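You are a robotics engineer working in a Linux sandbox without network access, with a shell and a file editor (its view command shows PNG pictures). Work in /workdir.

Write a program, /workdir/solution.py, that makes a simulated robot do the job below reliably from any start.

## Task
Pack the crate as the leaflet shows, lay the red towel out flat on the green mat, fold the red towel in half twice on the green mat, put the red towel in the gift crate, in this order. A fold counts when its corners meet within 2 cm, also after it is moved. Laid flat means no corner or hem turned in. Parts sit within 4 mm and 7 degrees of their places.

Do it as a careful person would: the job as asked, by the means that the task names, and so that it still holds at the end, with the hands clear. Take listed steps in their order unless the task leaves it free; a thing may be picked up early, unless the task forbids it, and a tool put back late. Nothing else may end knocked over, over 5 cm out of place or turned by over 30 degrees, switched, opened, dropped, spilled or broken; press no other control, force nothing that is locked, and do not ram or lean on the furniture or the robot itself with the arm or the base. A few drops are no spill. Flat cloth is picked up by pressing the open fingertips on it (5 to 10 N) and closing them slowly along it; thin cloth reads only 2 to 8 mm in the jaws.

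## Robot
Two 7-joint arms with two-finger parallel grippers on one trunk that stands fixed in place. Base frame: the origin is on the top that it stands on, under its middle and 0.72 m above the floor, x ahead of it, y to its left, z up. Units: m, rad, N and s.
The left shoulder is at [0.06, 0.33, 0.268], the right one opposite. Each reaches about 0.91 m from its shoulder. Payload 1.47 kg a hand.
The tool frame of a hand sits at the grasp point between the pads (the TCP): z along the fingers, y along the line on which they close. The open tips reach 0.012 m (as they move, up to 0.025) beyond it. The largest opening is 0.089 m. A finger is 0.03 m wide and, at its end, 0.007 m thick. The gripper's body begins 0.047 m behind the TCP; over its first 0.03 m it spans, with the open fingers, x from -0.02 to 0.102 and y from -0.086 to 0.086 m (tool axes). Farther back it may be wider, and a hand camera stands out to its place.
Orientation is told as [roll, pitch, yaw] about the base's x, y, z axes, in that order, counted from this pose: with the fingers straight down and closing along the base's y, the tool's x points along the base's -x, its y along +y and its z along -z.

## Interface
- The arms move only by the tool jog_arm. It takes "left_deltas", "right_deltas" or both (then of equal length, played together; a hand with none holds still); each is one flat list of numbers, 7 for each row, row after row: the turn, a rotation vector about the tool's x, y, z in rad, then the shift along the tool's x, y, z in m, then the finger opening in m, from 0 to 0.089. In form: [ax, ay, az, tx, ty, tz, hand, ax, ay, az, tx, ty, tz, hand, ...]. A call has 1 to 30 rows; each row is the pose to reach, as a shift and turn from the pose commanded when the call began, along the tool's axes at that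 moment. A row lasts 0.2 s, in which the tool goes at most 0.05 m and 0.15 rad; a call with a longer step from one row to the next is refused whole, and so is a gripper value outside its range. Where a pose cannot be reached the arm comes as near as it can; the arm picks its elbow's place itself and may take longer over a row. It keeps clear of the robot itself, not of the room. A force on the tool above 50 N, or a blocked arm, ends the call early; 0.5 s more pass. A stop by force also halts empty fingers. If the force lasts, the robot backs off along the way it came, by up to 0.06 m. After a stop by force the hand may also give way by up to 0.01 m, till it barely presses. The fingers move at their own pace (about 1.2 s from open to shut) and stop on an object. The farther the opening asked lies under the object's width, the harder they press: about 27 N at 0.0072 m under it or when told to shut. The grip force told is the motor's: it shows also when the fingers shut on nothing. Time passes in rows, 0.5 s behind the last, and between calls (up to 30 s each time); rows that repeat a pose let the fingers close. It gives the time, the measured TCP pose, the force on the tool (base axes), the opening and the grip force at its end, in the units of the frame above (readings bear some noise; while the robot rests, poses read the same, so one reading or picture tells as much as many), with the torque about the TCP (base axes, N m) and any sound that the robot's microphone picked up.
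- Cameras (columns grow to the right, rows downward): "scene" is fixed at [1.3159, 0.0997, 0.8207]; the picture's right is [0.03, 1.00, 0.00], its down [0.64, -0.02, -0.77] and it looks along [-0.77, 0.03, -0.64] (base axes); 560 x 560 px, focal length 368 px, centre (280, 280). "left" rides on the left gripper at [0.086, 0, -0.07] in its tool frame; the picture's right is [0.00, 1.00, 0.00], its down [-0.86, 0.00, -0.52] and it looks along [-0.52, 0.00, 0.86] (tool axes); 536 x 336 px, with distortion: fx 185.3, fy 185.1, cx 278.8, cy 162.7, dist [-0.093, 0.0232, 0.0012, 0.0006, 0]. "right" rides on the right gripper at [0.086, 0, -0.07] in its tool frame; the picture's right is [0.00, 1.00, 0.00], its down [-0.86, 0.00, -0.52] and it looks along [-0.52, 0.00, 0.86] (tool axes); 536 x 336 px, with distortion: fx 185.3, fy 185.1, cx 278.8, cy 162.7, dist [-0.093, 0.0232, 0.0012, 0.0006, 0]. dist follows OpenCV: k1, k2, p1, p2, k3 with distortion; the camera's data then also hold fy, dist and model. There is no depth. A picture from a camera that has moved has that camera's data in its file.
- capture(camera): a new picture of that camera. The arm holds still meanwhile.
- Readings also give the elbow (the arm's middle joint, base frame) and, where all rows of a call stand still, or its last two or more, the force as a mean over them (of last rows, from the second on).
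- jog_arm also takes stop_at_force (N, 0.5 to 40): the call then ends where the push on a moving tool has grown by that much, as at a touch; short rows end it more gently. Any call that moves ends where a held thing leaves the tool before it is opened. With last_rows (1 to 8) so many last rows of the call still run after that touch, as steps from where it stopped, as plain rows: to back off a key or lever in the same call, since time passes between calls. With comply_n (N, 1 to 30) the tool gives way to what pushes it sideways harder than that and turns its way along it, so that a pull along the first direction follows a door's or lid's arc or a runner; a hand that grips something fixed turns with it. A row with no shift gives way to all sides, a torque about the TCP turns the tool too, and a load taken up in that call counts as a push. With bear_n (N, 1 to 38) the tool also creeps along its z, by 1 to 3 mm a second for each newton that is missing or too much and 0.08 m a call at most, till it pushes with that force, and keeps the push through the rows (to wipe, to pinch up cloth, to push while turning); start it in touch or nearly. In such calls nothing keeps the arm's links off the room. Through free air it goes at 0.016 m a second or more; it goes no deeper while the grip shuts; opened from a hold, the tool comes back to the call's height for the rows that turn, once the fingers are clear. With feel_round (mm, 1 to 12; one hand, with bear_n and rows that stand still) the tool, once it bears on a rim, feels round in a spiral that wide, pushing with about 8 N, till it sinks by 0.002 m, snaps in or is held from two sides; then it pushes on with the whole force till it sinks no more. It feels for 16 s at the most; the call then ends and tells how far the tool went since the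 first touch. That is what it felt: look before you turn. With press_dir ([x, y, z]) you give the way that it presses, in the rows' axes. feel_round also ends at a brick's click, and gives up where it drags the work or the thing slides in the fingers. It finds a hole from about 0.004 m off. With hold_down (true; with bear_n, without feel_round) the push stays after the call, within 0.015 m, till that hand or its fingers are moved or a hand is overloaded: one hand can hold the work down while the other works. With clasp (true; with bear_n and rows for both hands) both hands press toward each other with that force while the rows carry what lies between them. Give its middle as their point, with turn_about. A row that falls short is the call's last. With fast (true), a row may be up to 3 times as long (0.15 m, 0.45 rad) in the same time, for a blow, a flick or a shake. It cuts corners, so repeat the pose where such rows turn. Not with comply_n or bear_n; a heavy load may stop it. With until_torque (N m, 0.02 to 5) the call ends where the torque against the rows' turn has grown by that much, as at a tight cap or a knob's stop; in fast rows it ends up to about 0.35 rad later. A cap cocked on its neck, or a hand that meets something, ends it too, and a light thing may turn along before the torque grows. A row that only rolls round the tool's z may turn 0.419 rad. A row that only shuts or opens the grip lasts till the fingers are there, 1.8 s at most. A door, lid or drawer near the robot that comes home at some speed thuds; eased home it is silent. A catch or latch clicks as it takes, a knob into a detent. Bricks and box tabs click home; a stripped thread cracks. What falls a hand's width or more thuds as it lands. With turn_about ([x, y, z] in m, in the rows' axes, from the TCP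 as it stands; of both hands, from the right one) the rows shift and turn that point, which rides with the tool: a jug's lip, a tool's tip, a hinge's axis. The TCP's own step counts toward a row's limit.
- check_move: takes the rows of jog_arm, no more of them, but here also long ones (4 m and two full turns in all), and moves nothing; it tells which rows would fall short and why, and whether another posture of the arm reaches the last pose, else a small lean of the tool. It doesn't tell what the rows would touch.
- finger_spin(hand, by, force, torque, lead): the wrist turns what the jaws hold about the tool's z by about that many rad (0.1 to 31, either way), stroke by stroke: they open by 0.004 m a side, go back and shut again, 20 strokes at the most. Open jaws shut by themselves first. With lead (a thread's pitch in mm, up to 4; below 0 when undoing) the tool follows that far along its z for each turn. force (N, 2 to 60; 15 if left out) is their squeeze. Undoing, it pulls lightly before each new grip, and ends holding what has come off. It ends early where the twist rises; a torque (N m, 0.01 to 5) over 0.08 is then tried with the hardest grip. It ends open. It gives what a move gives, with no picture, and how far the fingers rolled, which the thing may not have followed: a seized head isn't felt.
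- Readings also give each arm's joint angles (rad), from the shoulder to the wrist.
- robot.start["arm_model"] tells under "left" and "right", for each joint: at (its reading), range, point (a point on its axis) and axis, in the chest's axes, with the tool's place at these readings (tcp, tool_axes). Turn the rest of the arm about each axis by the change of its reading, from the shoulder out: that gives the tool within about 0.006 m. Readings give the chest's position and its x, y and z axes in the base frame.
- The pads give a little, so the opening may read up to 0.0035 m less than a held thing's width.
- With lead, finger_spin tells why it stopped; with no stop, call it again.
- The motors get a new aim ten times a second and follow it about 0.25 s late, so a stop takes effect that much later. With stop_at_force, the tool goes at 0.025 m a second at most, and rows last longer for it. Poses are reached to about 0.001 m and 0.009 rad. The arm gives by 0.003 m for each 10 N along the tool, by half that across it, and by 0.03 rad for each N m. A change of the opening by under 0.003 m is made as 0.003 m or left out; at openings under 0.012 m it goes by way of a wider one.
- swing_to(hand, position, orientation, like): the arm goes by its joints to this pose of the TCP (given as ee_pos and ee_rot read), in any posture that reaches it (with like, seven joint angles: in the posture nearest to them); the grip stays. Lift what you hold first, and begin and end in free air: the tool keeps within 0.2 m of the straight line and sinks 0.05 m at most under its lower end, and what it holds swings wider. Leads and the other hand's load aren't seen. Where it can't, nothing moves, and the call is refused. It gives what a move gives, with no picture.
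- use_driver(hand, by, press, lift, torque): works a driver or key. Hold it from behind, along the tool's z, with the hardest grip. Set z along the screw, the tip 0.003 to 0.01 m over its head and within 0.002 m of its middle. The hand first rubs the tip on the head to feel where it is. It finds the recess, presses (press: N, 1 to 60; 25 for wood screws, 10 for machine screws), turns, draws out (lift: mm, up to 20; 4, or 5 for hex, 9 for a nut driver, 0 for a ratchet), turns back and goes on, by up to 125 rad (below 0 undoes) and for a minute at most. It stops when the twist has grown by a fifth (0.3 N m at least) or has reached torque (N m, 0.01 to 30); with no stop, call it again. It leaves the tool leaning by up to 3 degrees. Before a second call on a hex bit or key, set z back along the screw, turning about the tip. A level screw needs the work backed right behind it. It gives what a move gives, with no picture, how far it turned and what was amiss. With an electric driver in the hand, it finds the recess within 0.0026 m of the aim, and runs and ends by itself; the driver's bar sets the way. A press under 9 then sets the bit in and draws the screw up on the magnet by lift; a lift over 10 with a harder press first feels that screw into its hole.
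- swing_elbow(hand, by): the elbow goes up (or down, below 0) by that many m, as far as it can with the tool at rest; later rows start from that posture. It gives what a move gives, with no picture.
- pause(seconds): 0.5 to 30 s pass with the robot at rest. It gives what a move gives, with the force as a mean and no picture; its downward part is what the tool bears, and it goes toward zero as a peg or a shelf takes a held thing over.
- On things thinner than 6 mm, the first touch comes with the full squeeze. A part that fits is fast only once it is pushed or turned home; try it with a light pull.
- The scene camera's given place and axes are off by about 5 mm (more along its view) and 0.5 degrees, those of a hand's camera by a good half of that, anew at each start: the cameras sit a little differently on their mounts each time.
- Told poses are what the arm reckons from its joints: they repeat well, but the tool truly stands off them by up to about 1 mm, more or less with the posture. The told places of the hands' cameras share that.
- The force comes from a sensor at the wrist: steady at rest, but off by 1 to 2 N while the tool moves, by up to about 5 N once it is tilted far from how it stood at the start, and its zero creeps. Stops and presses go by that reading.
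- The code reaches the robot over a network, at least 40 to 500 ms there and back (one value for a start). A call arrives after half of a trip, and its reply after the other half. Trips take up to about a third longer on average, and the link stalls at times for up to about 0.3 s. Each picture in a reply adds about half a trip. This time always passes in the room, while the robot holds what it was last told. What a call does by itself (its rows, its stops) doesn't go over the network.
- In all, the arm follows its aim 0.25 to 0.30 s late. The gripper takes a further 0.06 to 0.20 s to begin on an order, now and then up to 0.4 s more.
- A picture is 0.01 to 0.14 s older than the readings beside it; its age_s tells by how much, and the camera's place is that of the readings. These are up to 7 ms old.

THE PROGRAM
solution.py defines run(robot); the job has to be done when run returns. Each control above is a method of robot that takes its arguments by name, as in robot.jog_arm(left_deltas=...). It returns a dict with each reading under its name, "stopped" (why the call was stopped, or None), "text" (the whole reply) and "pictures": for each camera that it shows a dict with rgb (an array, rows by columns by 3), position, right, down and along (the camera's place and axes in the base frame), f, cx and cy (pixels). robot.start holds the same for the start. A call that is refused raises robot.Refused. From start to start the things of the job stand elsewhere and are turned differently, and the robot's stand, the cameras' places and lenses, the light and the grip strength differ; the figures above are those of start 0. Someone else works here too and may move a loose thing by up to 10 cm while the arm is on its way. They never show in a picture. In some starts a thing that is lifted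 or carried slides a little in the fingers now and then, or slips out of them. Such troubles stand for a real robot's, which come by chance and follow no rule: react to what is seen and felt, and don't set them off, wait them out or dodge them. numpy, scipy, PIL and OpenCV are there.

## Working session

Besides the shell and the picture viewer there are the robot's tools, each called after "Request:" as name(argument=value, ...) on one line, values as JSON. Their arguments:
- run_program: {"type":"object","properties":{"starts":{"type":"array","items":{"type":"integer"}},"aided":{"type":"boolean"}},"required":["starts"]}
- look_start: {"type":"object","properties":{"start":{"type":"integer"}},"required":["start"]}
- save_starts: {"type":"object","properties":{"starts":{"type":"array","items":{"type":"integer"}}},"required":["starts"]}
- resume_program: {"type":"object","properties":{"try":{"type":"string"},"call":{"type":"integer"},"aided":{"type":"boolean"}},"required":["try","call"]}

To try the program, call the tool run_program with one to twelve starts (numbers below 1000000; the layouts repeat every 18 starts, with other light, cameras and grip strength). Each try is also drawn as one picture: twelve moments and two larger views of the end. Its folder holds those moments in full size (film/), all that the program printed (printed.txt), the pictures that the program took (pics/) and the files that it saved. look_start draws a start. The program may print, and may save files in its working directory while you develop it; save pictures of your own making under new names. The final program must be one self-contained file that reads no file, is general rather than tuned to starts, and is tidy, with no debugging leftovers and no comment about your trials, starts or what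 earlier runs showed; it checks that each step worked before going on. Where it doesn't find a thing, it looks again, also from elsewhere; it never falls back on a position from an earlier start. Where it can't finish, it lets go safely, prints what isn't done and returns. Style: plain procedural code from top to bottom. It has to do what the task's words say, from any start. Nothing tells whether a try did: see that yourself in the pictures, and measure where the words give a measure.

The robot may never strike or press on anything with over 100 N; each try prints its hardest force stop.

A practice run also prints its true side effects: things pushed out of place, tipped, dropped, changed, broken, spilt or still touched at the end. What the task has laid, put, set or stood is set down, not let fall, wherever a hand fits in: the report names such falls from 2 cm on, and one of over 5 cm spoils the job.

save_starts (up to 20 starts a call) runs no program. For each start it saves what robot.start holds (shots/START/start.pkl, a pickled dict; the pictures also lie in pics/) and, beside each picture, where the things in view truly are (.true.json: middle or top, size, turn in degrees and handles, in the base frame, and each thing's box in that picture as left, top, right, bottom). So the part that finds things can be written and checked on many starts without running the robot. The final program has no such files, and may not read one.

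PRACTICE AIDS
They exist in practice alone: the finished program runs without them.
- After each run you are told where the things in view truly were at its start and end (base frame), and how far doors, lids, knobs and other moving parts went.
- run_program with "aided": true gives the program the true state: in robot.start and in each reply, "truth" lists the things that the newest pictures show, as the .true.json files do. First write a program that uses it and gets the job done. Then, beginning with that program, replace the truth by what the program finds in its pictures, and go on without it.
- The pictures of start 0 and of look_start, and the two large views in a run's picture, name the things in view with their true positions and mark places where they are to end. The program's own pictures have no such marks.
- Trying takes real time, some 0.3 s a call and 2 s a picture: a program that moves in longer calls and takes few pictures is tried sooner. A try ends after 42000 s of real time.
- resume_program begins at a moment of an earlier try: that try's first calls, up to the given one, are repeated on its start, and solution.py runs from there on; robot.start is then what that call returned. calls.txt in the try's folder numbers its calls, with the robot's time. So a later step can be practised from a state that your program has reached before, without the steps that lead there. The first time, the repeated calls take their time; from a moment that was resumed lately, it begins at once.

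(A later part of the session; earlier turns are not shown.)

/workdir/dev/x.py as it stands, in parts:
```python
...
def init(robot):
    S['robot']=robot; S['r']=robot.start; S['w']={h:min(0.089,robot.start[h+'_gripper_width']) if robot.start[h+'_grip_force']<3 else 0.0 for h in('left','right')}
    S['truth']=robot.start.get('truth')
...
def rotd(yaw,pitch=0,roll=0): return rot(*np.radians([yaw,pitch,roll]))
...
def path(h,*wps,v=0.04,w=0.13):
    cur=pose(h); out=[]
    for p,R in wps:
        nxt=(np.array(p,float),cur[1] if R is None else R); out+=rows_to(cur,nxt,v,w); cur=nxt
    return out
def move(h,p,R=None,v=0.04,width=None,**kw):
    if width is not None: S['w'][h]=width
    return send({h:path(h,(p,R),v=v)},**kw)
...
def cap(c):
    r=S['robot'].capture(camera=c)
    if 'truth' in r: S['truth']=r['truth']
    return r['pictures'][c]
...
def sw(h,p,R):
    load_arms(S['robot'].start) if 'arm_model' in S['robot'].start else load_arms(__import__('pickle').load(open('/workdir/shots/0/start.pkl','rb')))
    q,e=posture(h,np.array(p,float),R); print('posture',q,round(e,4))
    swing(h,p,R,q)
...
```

View /workdir/viz/a.png

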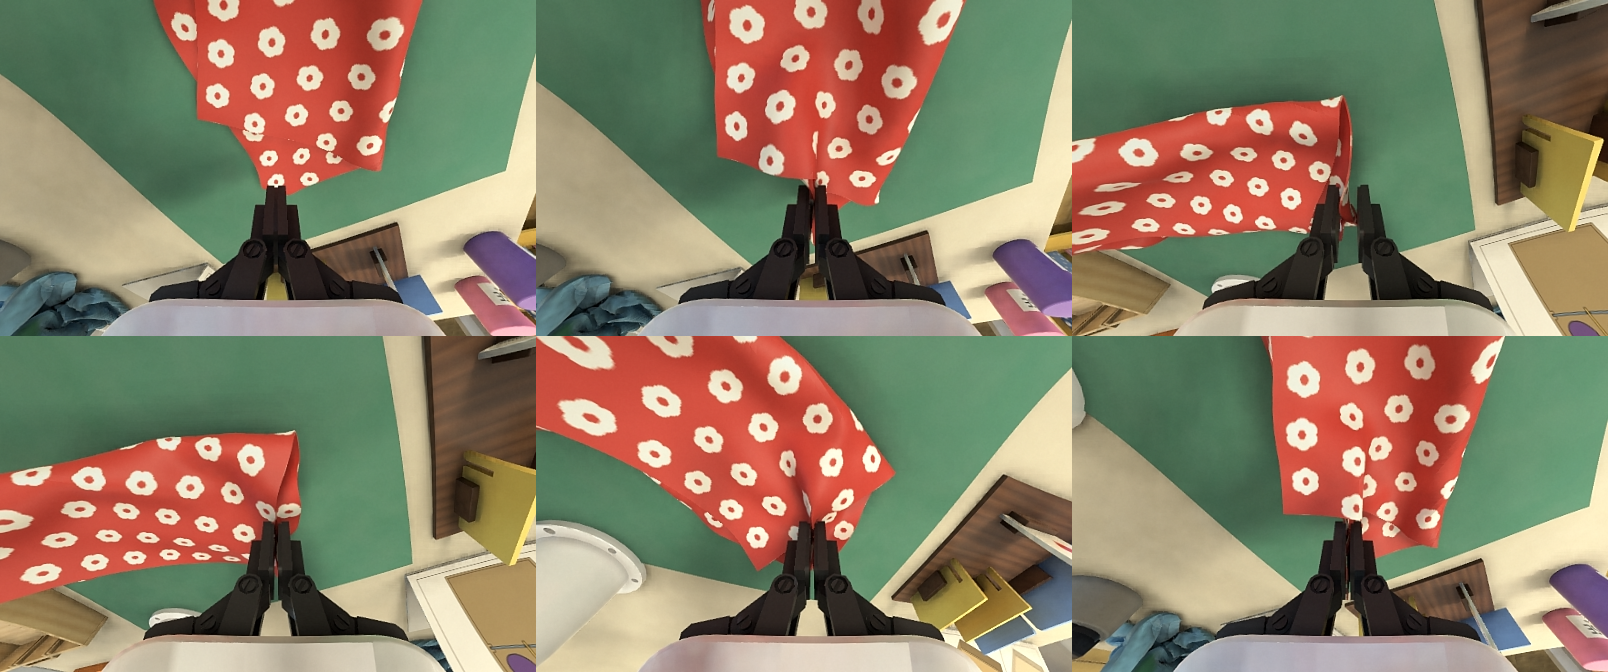

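```bash
cd /workdir && ls && cat dev/x.py && cat dev/kin.py && cat dev/tools.py && cat show.py && cat mont.py && cat solution.py
```

```text
dev
mont.py
pics
runs
shots
show.py
solution.py
start0
viz
import numpy as np, time, json
from scipy.spatial.transform import Rotation as Rot
np.set_printoptions(precision=4,suppress=True,linewidth=160)
R0=np.diag([-1.,1,-1]); UP=np.array([0,0,1.])
S={}
SH={'left':np.array([.06,.33,.268]),'right':np.array([.06,-.33,.268])}
def init(robot):
    S['robot']=robot; S['r']=robot.start; S['w']={h:min(0.089,robot.start[h+'_gripper_width']) if robot.start[h+'_grip_force']<3 else 0.0 for h in('left','right')}
    S['truth']=robot.start.get('truth')
def rot(yaw,pitch=0,roll=0):
    "yaw, then pitch (+: camera looks more straight down), roll about own axes"
    return Rot.from_euler('xyz',[roll,pitch,yaw]).as_matrix()@R0
def rotd(yaw,pitch=0,roll=0): return rot(*np.radians([yaw,pitch,roll]))
def pose(h):
    r=S['r']; return np.array(r[h+'_ee_pos']),Rot.from_euler('xyz',r[h+'_ee_rot']).as_matrix()@R0
def rows_to(a,b,v=0.04,w=0.13,n=None):
    d=np.array(b[0])-a[0]; t=Rot.from_matrix(a[1].T@b[1]).as_rotvec()
    n=n or int(max(np.linalg.norm(d)/v,np.linalg.norm(t)/w))+1
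    return [(a[0]+d*k/n,a[1]@Rot.from_rotvec(t*k/n).as_matrix()) for k in range(1,n+1)]
def send(paths,**kw):
    n=max(len(p) for p in paths.values())
    for i in range(0,n,30):
        args={}
        for h,path in paths.items():
            path=path+[path[-1]]*(n-len(path))
            p0,Rc=pose(h); out=[]
            for row in path[i:i+30]:
                w=row[2] if len(row)>2 else S['w'][h]
                out+=list(Rot.from_matrix(Rc.T@row[1]).as_rotvec())+list(Rc.T@(row[0]-p0))+[w]
                S['w'][h]=w
            args[h+'_deltas']=[float(x) for x in out]
        t=time.time()
        r=S['robot'].jog_arm(**args,**kw); S['r']=r
        extra=[l for l in r['text'].split('\n') if not l.startswith(('time_s','left_','right_','chest','left joints','right joints'))]
        for h in paths:
            print(f"t={r['time_s']} ({time.time()-t:.1f}) {h} p={r[h+'_ee_pos']} rot={r[h+'_ee_rot']} F={r[h+'_force']} w={r[h+'_gripper_width']} g={r[h+'_grip_force']} q={r[h+'_joint angles']}",extra or '')
        if r['stopped']: break
    return r
def path(h,*wps,v=0.04,w=0.13):
    cur=pose(h); out=[]
    for p,R in wps:
        nxt=(np.array(p,float),cur[1] if R is None else R); out+=rows_to(cur,nxt,v,w); cur=nxt
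    return out
def move(h,p,R=None,v=0.04,width=None,**kw):
    if width is not None: S['w'][h]=width
    return send({h:path(h,(p,R),v=v)},**kw)
def move2(pl,Rl,pr,Rr,v=0.04,**kw):
    a=path('left',(pl,Rl),v=v); b=path('right',(pr,Rr),v=v); n=max(len(a),len(b))
    return send({'left':rows_to(pose('left'),a[-1],n=n),'right':rows_to(pose('right'),b[-1],n=n)},**kw)
def grip(h,w,n=1,**kw):
    p,R=pose(h); w0=S['r'][h+'_gripper_width']
    return send({h:[(p,R,w0+(w-w0)*k/n if k<n else w) for k in range(1,n+1)]},**kw)
def swing(h,p,R,like=None):
    kw={'like':[float(x) for x in like]} if like is not None else {}
    r=S['robot'].swing_to(hand=h,position=[float(x) for x in p],orientation=[float(x) for x in Rot.from_matrix(R@R0).as_euler('xyz')],**kw); S['r']=r
    print(f"swing t={r['time_s']} {h} p={r[h+'_ee_pos']} rot={r[h+'_ee_rot']} q={r[h+'_joint angles']}",r['stopped'])
def cap(c):
    r=S['robot'].capture(camera=c)
    if 'truth' in r: S['truth']=r['truth']
    return r['pictures'][c]
def thing(name):
    return [t for t in S['truth'] if t['name']==name]
def towel(c='scene'):
    cap(c); t=thing('red towel')
    if t: print('TOWEL',{k:v for k,v in t[0].items() if k!='name'}); return t[0]
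s_=np.sqrt(.5); U=np.array([-s_,s_,0]); V=np.array([s_,s_,0]); MAT=np.array([0.29,0.368,0.003])
def M(u,v,z=0.): return MAT+u*U+v*V+z*UP
def toM(p): d=np.array(p)-MAT; return np.array([d@U,d@V,d[2]])
def look(z=0.17):
    move('left',M(0,0.0,z+0.03),rotd(-135,20),width=0.089); t=towel('left')
    print('corners uvz',np.array([toM(c) for c in t['own_corners']]).round(3).tolist(),t['lies_open']); return t
def pinch(h,p,R,w=0.05,f=7,n=10):
    p=np.array(p)
    move(h,[p[0],p[1],0.09],R,width=w)
    move(h,[p[0],p[1],0.035],R)
    q,R=pose(h)
    send({h:[(q,R,w)]*8+[(q,R,w*(1-k/n)) for k in range(1,n+1)]},bear_n=f)
from dev.kin import load_arms,posture,fk,ik,turn
def ori(yaw,lean=0,toward=0):
    "degrees; fingers point `lean` off the vertical, toward base heading `toward`"
    t=np.radians(toward)
    return turn(np.radians(lean)*np.array([np.sin(t),-np.cos(t),0]))@rotd(yaw)
def sw(h,p,R):
    load_arms(S['robot'].start) if 'arm_model' in S['robot'].start else load_arms(__import__('pickle').load(open('/workdir/shots/0/start.pkl','rb')))
    q,e=posture(h,np.array(p,float),R); print('posture',q,round(e,4))
    swing(h,p,R,q)
def uvz(t): print('corners uvz',np.array([toM(c) for c in t['own_corners']]).round(3).tolist(),t['lies_open'],'top',t['top_z'])
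def towel(c='scene'):
    cap(c); t=thing('red towel')
    if t: uvz(t[0]); S['t']=t[0]; return t[0]
    print('no towel'); return S.get('t')
def look(z=0.17):
    sw('left',M(0,0.0,z+0.03),rotd(-135,20)); 
    if S['w']['left']<0.08: grip('left',0.089)
    return towel('left')
def pinch(h,p,R,w=0.04,f=7,n=8,sw_=True):
    p=np.array(p); 
    if sw_: sw(h,[p[0],p[1],0.10],R)
    move(h,[p[0],p[1],0.032],R,width=w)
    q,R=pose(h)
    send({h:[(q,R,w)]*4+[(q,R,w*(1-k/n)) for k in range(1,n+1)]},bear_n=f)
import numpy as np, cv2
UP=np.array([0,0,1.]); R0=np.diag([-1.,1,-1])
ARM={}
def turn(v): return cv2.Rodrigues(np.asarray(v,float))[0]
def rotvec(R):
    from scipy.spatial.transform import Rotation
    return Rotation.from_matrix(R).as_rotvec()
def load_arms(start):
    chest=np.array(start['chest position'])
    for h in('left','right'):
        m=start['arm_model'][h]
        ARM[h]=dict(at=np.array(m['at']),rng=np.array(m['range']),pt=np.array(m['point'])+chest,ax=np.array([a/np.linalg.norm(a) for a in np.array(m['axis'])]),
                    tcp=np.array(m['tcp'])+chest,R=np.array(m['tool_axes']).T)
def fk(h,q):
    m=ARM[h]; R=np.eye(3); t=np.zeros(3); P=np.empty((7,3)); A=np.empty((7,3))
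    for i in range(7):
        P[i]=R@m['pt'][i]+t; A[i]=R@m['ax'][i]
        R=R@turn(m['ax'][i]*(q[i]-m['at'][i])); t=P[i]-R@m['pt'][i]
    return R@m['tcp']+t,R@m['R'],P,A
def ik(h,p,R,q,keep=1.0,iters=40):
    m=ARM[h]; q=np.array(q,float)
    for _ in range(iters):
        t,Rt,P,A=fk(h,q)
        e=np.r_[p-t,0.3*cv2.Rodrigues(R@Rt.T)[0].ravel(),-0.02*keep*q[2]]
        J=np.vstack([np.cross(A,t-P).T,0.3*A.T,[0,0,0.02*keep,0,0,0,0]])
        d=np.linalg.solve(J.T@J+1e-4*np.eye(7),J.T@e)
        q+=d*min(1,0.4/np.abs(d).max()) if np.abs(d).max()>0 else 0
        q[:6]=np.clip(q[:6],m['rng'][:6,0]+.02,m['rng'][:6,1]-.02)
        if np.abs(d).max()<2e-3: break
    return q,np.linalg.norm(e[:6])
def posture(h,p,R):
    s=ARM[h]['pt'][0]; w=p-0.247*R[:,2]-s
    head=np.arctan2(w[1],w[0]); sg=np.sign(ARM[h]['ax'][0,2])
    q=np.array([sg*head,0.0,0,1.9,0,1.2,0])
    Rt=fk(h,q)[1]; A=fk(h,q)[3]
    x=R[:,0]-np.dot(R[:,0],A[6])*A[6]
    q[6]=np.arctan2(np.cross(Rt[:,0],x)@A[6],Rt[:,0]@x)
    q,e=ik(h,p,R,q)
    q[6]=(q[6]+np.pi)%(2*np.pi)-np.pi
    return q,e
import json, cv2, numpy as np, sys
sys.path.insert(0,'/workdir')
from mont import mont
def loadpic(png):
    d=json.load(open(png[:-4]+'.json'))
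    for k in('position','right','down','along','dist'):
        if k in d: d[k]=np.array(d[k],float)
    d['rgb']=cv2.imread(png)[:,:,::-1].copy()
    return d
def project(pic,P):
    P=np.asarray(P,float)-pic['position']
    z=P@pic['along']; zz=np.where(z>1e-3,z,np.nan)
    x=P@pic['right']/zz; y=P@pic['down']/zz
    if pic.get('dist') is not None:
        k1,k2,p1,p2,k3=pic['dist']; r=x*x+y*y
        g=1+r*(k1+r*(k2+r*k3))
        x,y=x*g+2*p1*x*y+p2*(r+2*x*x),y*g+p1*(r+2*y*y)+2*p2*x*y
    return np.stack([pic['cx']+pic['f']*x,pic['cy']+pic.get('fy',pic['f'])*y],-1)
def ortho(pic,o,a,b,ra,rb,res,grid=0.01):
    A=np.arange(ra[0],ra[1],res); B=np.arange(rb[0],rb[1],res)
    P=np.asarray(o)+A[None,:,None]*np.asarray(a)+B[:,None,None]*np.asarray(b)
    uv=np.nan_to_num(project(pic,P),nan=-9).astype(np.float32)
    im=cv2.remap(pic['rgb'][:,:,::-1].copy(),uv[...,0],uv[...,1],cv2.INTER_CUBIC)
    if grid:
        for g in np.arange(np.ceil(ra[0]/grid)*grid,ra[1],grid):
            x=int(round((g-ra[0])/res)); cv2.line(im,(x,0),(x,10),(255,0,0),1); cv2.putText(im,'%d'%round(g*1000),(x-10,22),0,0.35,(255,0,0))
            for h in np.arange(np.ceil(rb[0]/grid)*grid,rb[1],grid):
                y=int(round((h-rb[0])/res)); cv2.circle(im,(x,y),1,(255,0,0),-1)
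        for g in np.arange(np.ceil(rb[0]/grid)*grid,rb[1],grid):
            y=int(round((g-rb[0])/res)); cv2.line(im,(0,y),(10,y),(255,0,0),1); cv2.putText(im,'%d'%round(g*1000),(12,y+4),0,0.35,(255,0,0))
    return im
import sys,glob,cv2,os
from mont import mont
# show.py run cam scale cols [first last]
run,cam=sys.argv[1],sys.argv[2]; sc=float(sys.argv[3]); cols=int(sys.argv[4])
d=glob.glob(f'runs/{run}*')[0]
f=sorted(x for x in glob.glob(d+'/pics/*.png') if any(c in os.path.basename(x) for c in cam.split(',')))
if len(sys.argv)>5: f=f[int(sys.argv[5]):(int(sys.argv[6]) if len(sys.argv)>6 else None)]
mont([cv2.resize(cv2.imread(x),None,fx=sc,fy=sc,interpolation=cv2.INTER_CUBIC if sc>1 else cv2.INTER_AREA) for x in f],cols,'viz/a.png',[os.path.basename(x)[:-4] for x in f]); print(len(f))
import sys, cv2, numpy as np
def mont(ims, cols, out, labels=None):
    h=max(i.shape[0] for i in ims); w=max(i.shape[1] for i in ims)
    rows=(len(ims)+cols-1)//cols
    M=np.zeros((rows*h,cols*w,3),np.uint8)
    for k,i in enumerate(ims):
        i=i.copy()
        if i.ndim==2: i=cv2.cvtColor(i,cv2.COLOR_GRAY2BGR)
        if labels: cv2.putText(i,str(labels[k]),(4,16),0,0.55,(0,255,255),2)
        r,c=divmod(k,cols); M[r*h:r*h+i.shape[0],c*w:c*w+i.shape[1]]=i
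    cv2.imwrite(out,M)
import sys; sys.path.insert(0,'/workdir')
from dev.x import *
def run(robot):
    init(robot); S['w']['left']=0
    first=True
    for inset,w,dy,f,n in [(0.022,0.05,0,7,10),(0.03,0.07,0,7,14),(0.015,0.06,90,7,12),(0.03,0.05,90,7,10),(0.025,0.05,45,10,10),(0.022,0.05,0,4,10)]:
        t=towel('right'); k=np.array(t['own_corners'][1])
        d=pose('left')[0]-k; d[2]=0; d/=np.linalg.norm(d)
        R=rotd(np.degrees(np.arctan2(d[1],d[0]))+180-dy); p=k+inset*d
        print('=== TRY',inset,w,dy,f,n)
        if first: sw('right',[p[0],p[1],0.10],R); first=False
        move('right',[p[0],p[1],0.06],R,width=w)
        move('right',[p[0],p[1],0.028],R,width=w)
        q,R=pose('right')
        send({'right':[(q,R,w)]*4+[(q,R,w*(1-k/n)) for k in range(1,n+1)]},bear_n=f)
        p,R=pose('right')
        move('right',p+[0,0,0.05]); towel('right')
        move('right',p+[0,0,0.004]); grip('right',0.05); move('right',p+[0,0,0.07])
```

View /workdir/start0/pics/000_scene.png

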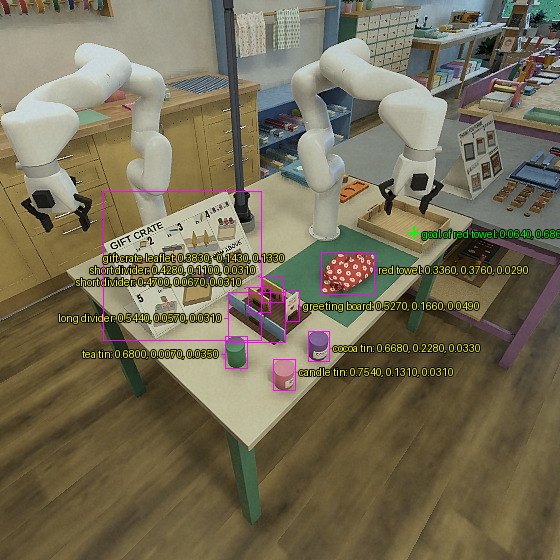

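```bash
cd /workdir && ls shots/0 shots/0/pics runs && python -c "
import json,glob
for f in sorted(glob.glob('shots/0/pics/*.true.json')):
    print(f)
    for t in json.load(open(f)): print(t)
"; ls runs/003_start0/pics runs/004*/pics runs/005*/pics
```

```text
runs:
002_start7
003_start0
004_start0
005_start0
006_start0
007_start4
008_start0
009_start0
010_start0
011_start0
012_start0

shots/0:
pics
start.pkl

shots/0/pics:
000_left.json
000_left.png
000_left.true.json
000_right.json
000_right.png
000_right.true.json
000_scene.json
000_scene.png
000_scene.true.json
shots/0/pics/000_left.true.json
time_s
things
shots/0/pics/000_right.true.json
time_s
things
shots/0/pics/000_scene.true.json
time_s
things
runs/003_start0/pics:
000_left.json
000_left.png
000_right.json
000_right.png
000_scene.json
000_scene.png
006_left.json
006_left.png
009_left.json
009_left.png
013_left.json
013_left.png
019_left.json
019_left.png
023_left.json
023_left.png
027_left.json
027_left.png
028_scene.json
028_scene.png

runs/004_start0/pics:
000_left.json
000_left.png
000_right.json
000_right.png
000_scene.json
000_scene.png
001_scene.json
001_scene.png
003_left.json
003_left.png
006_left.json
006_left.png
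008_left.json
008_left.png
012_left.json
012_left.png
015_left.json
015_left.png
017_scene.json
017_scene.png
019_scene.json
019_scene.png
021_scene.json
021_scene.png
022_left.json
022_left.png
026_right.json
026_right.png
027_scene.json
027_scene.png

runs/005_start0/pics:
023_scene.json
023_scene.png
025_left.json
025_left.png
029_left.json
029_left.png
034_left.json
034_left.png
```

```bash
cd /workdir && python -c "
import json,glob
for f in sorted(glob.glob('shots/0/pics/*scene.true.json')):
    print(f)
    for t in json.load(open(f))['things']: print(t)
"; cat shots/0/pics/000_left.json; python show.py 003 left 1.5 2
```

```text
shots/0/pics/000_scene.true.json
{'name': 'long divider', 'centre': [0.544, 0.057, 0.031], 'size': [0.234, 0.004, 0.05], 'yaw': -135.0, 'tilt': 0, 'foot_top_z': [0.006, 0.056], 'box': [228, 292, 285, 342]}
{'name': 'short divider', 'centre': [0.47, 0.067, 0.031], 'size': [0.088, 0.004, 0.05], 'yaw': -135.0, 'tilt': 0, 'foot_top_z': [0.006, 0.056], 'box': [248, 287, 270, 312]}
{'name': 'short divider', 'centre': [0.428, 0.11, 0.031], 'size': [0.088, 0.004, 0.05], 'yaw': -135.0, 'tilt': 0, 'foot_top_z': [0.006, 0.056], 'box': [262, 277, 283, 302]}
{'name': 'greeting board', 'centre': [0.527, 0.166, 0.049], 'size': [0.056, 0.004, 0.085], 'yaw': 135.0, 'tilt': 0, 'foot_top_z': [0.006, 0.091], 'box': [285, 291, 299, 321]}
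{'name': 'tea tin', 'centre': [0.68, 0.007, 0.035], 'size': [0.053, 0.053, 0.07], 'yaw': -120.0, 'tilt': 0, 'foot_top_z': [0.0, 0.07], 'box': [225, 336, 247, 368]}
{'name': 'candle tin', 'centre': [0.754, 0.131, 0.031], 'size': [0.053, 0.053, 0.062], 'yaw': 161.0, 'tilt': 0, 'foot_top_z': [0.0, 0.062], 'box': [273, 359, 295, 390]}
{'name': 'cocoa tin', 'centre': [0.668, 0.228, 0.033], 'size': [0.053, 0.053, 0.066], 'yaw': 122.0, 'tilt': 0, 'foot_top_z': [0.0, 0.066], 'box': [308, 331, 329, 361]}
{'name': 'red towel', 'centre': [0.336, 0.376, 0.029], 'corners': [[0.262, 0.455, 0.024], [0.393, 0.276, 0.004], [0.435, 0.316, 0.017], [0.306, 0.47, 0.028]], 'top_z': 0.073, 'own_corners': [[0.353, 0.35, 0.004], [0.265, 0.429, 0.004], [0.355, 0.317, 0.061], [0.426, 0.28, 0.004]], 'lies_open': 0.21, 'box': [321, 252, 374, 294]}
{'name': 'green mat', 'top': [0.29, 0.368, 0.003], 'size': [0.456, 0.346], 'yaw': 135.0}
{'name': 'gift crate', 'top': [0.064, 0.686, 0.005], 'size': [0.232, 0.185], 'yaw': 135.0}
{'name': 'gift crate leaflet', 'centre': [0.383, -0.143, 0.133], 'size': [0.42, 0.193, 0.265], 'yaw': 133.0, 'tilt': 0, 'foot_top_z': [0.0, 0.265], 'box': [103, 191, 261, 340]}
{"position": [0.3306, 0.4872, 0.375], "right": [0.0005, 1.0, -0.0012], "down": [0.8565, 0.0003, 0.5163], "along": [0.5163, -0.0012, -0.8565], "f": 185.3, "cx": 278.8, "cy": 162.7, "fy": 185.1, "dist": [-0.093, 0.0232, 0.0012, 0.0006, 0], "model": "radial", "age_s": 0.109}7
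```

View /workdir/viz/a.png

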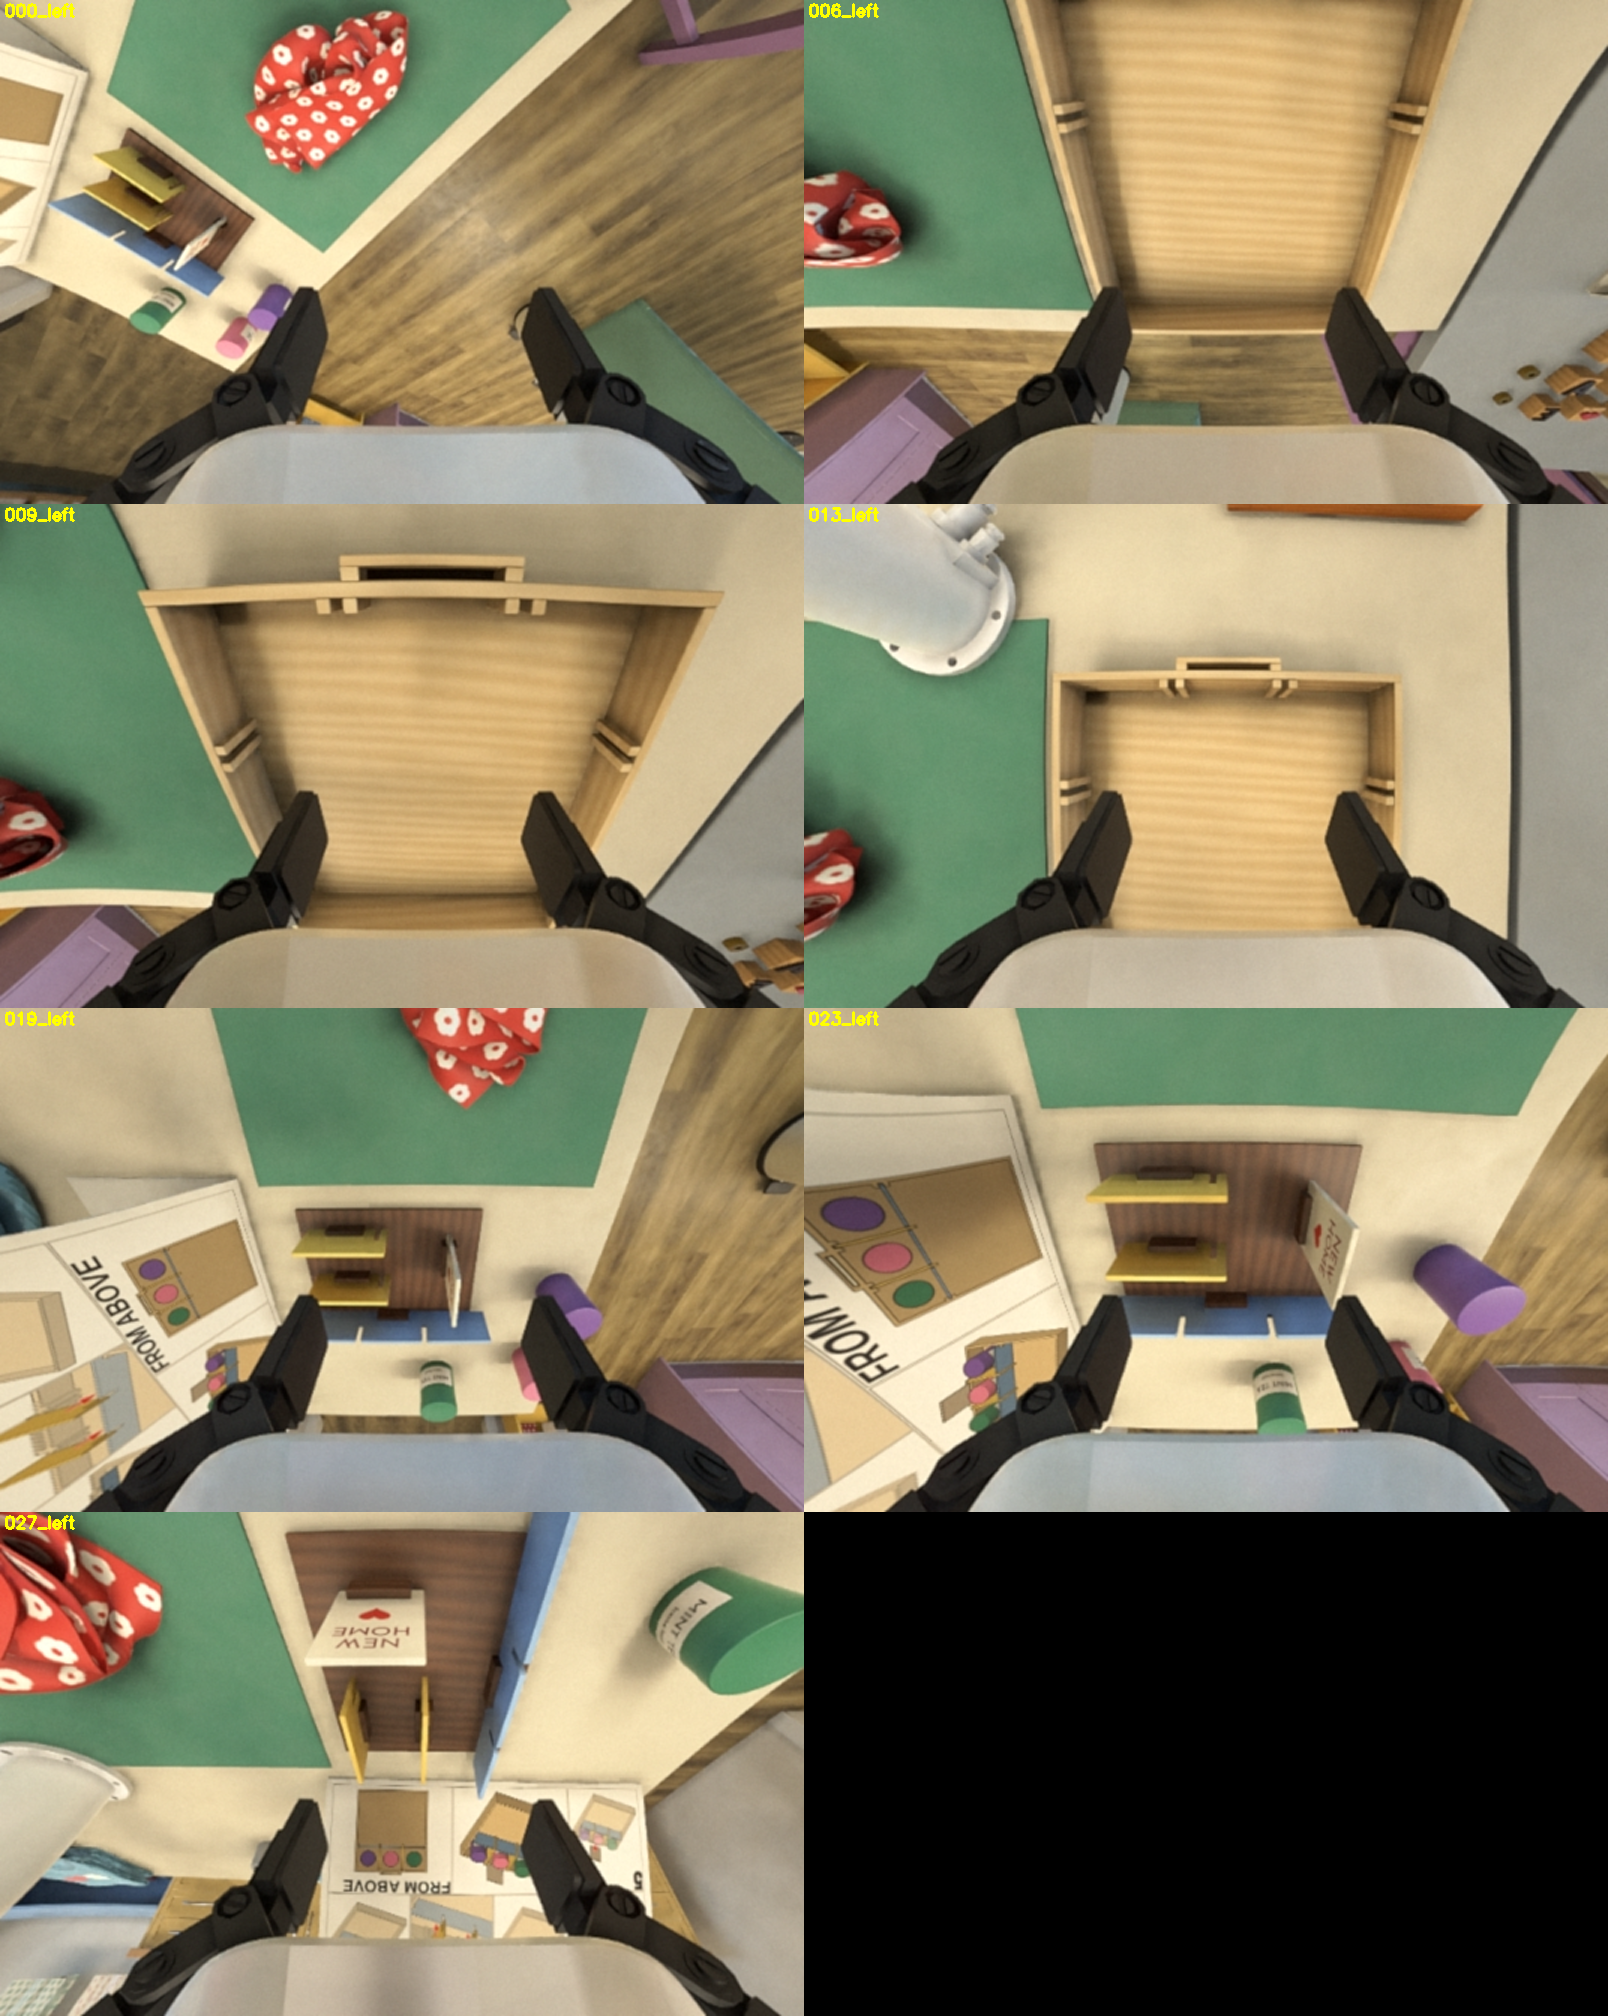

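```bash
cd /workdir && cat >> dev/x.py <<'EOF'
CAM=np.array([.086,0,-.07])
def view(h,cam,yaw,pitch,swing_=False):
    R=rotd(yaw,pitch); p=np.array(cam)-R@CAM
    if swing_: sw(h,p,R)
    else: move(h,p,R)
    return cap(h)
EOF
cat > solution.py <<'EOF'
import sys; sys.path.insert(0,'/workdir')
from dev.x import *
def run(robot):
    init(robot); h='left'
    C=np.array([0.032,0.654,0.]); K=np.array([0.50,0.10,0])
    view(h,C-0.03*V+0.24*UP,-135,20,True)
    view(h,C-0.06*V+0.16*UP,-135,15)
    view(h,C-0.04*V+0.03*U+0.22*UP,-45,15,True)
    view(h,C-0.055*V+0.086*U+0.18*UP,-45,0)
    view(h,C-0.04*V+0.24*UP,45,20,True)
    view(h,C-0.09*V+0.17*UP,45,15)
    view(h,C-0.04*V+0.24*UP,135,20,True)
    sw(h,[0.35,0.4,0.3],rotd(-135))
    view(h,K+0.03*V+0.26*UP,-135,20,True)
    view(h,K+0.06*V-0.03*U+0.2*UP,-135,10)
    view(h,K-0.03*U+0.24*UP,135,20,True)
    view(h,K+0.26*UP,45,20,True)
    view(h,K-0.06*U+0.26*UP,-70,20,True)
EOF
```

```text
(no output)
```

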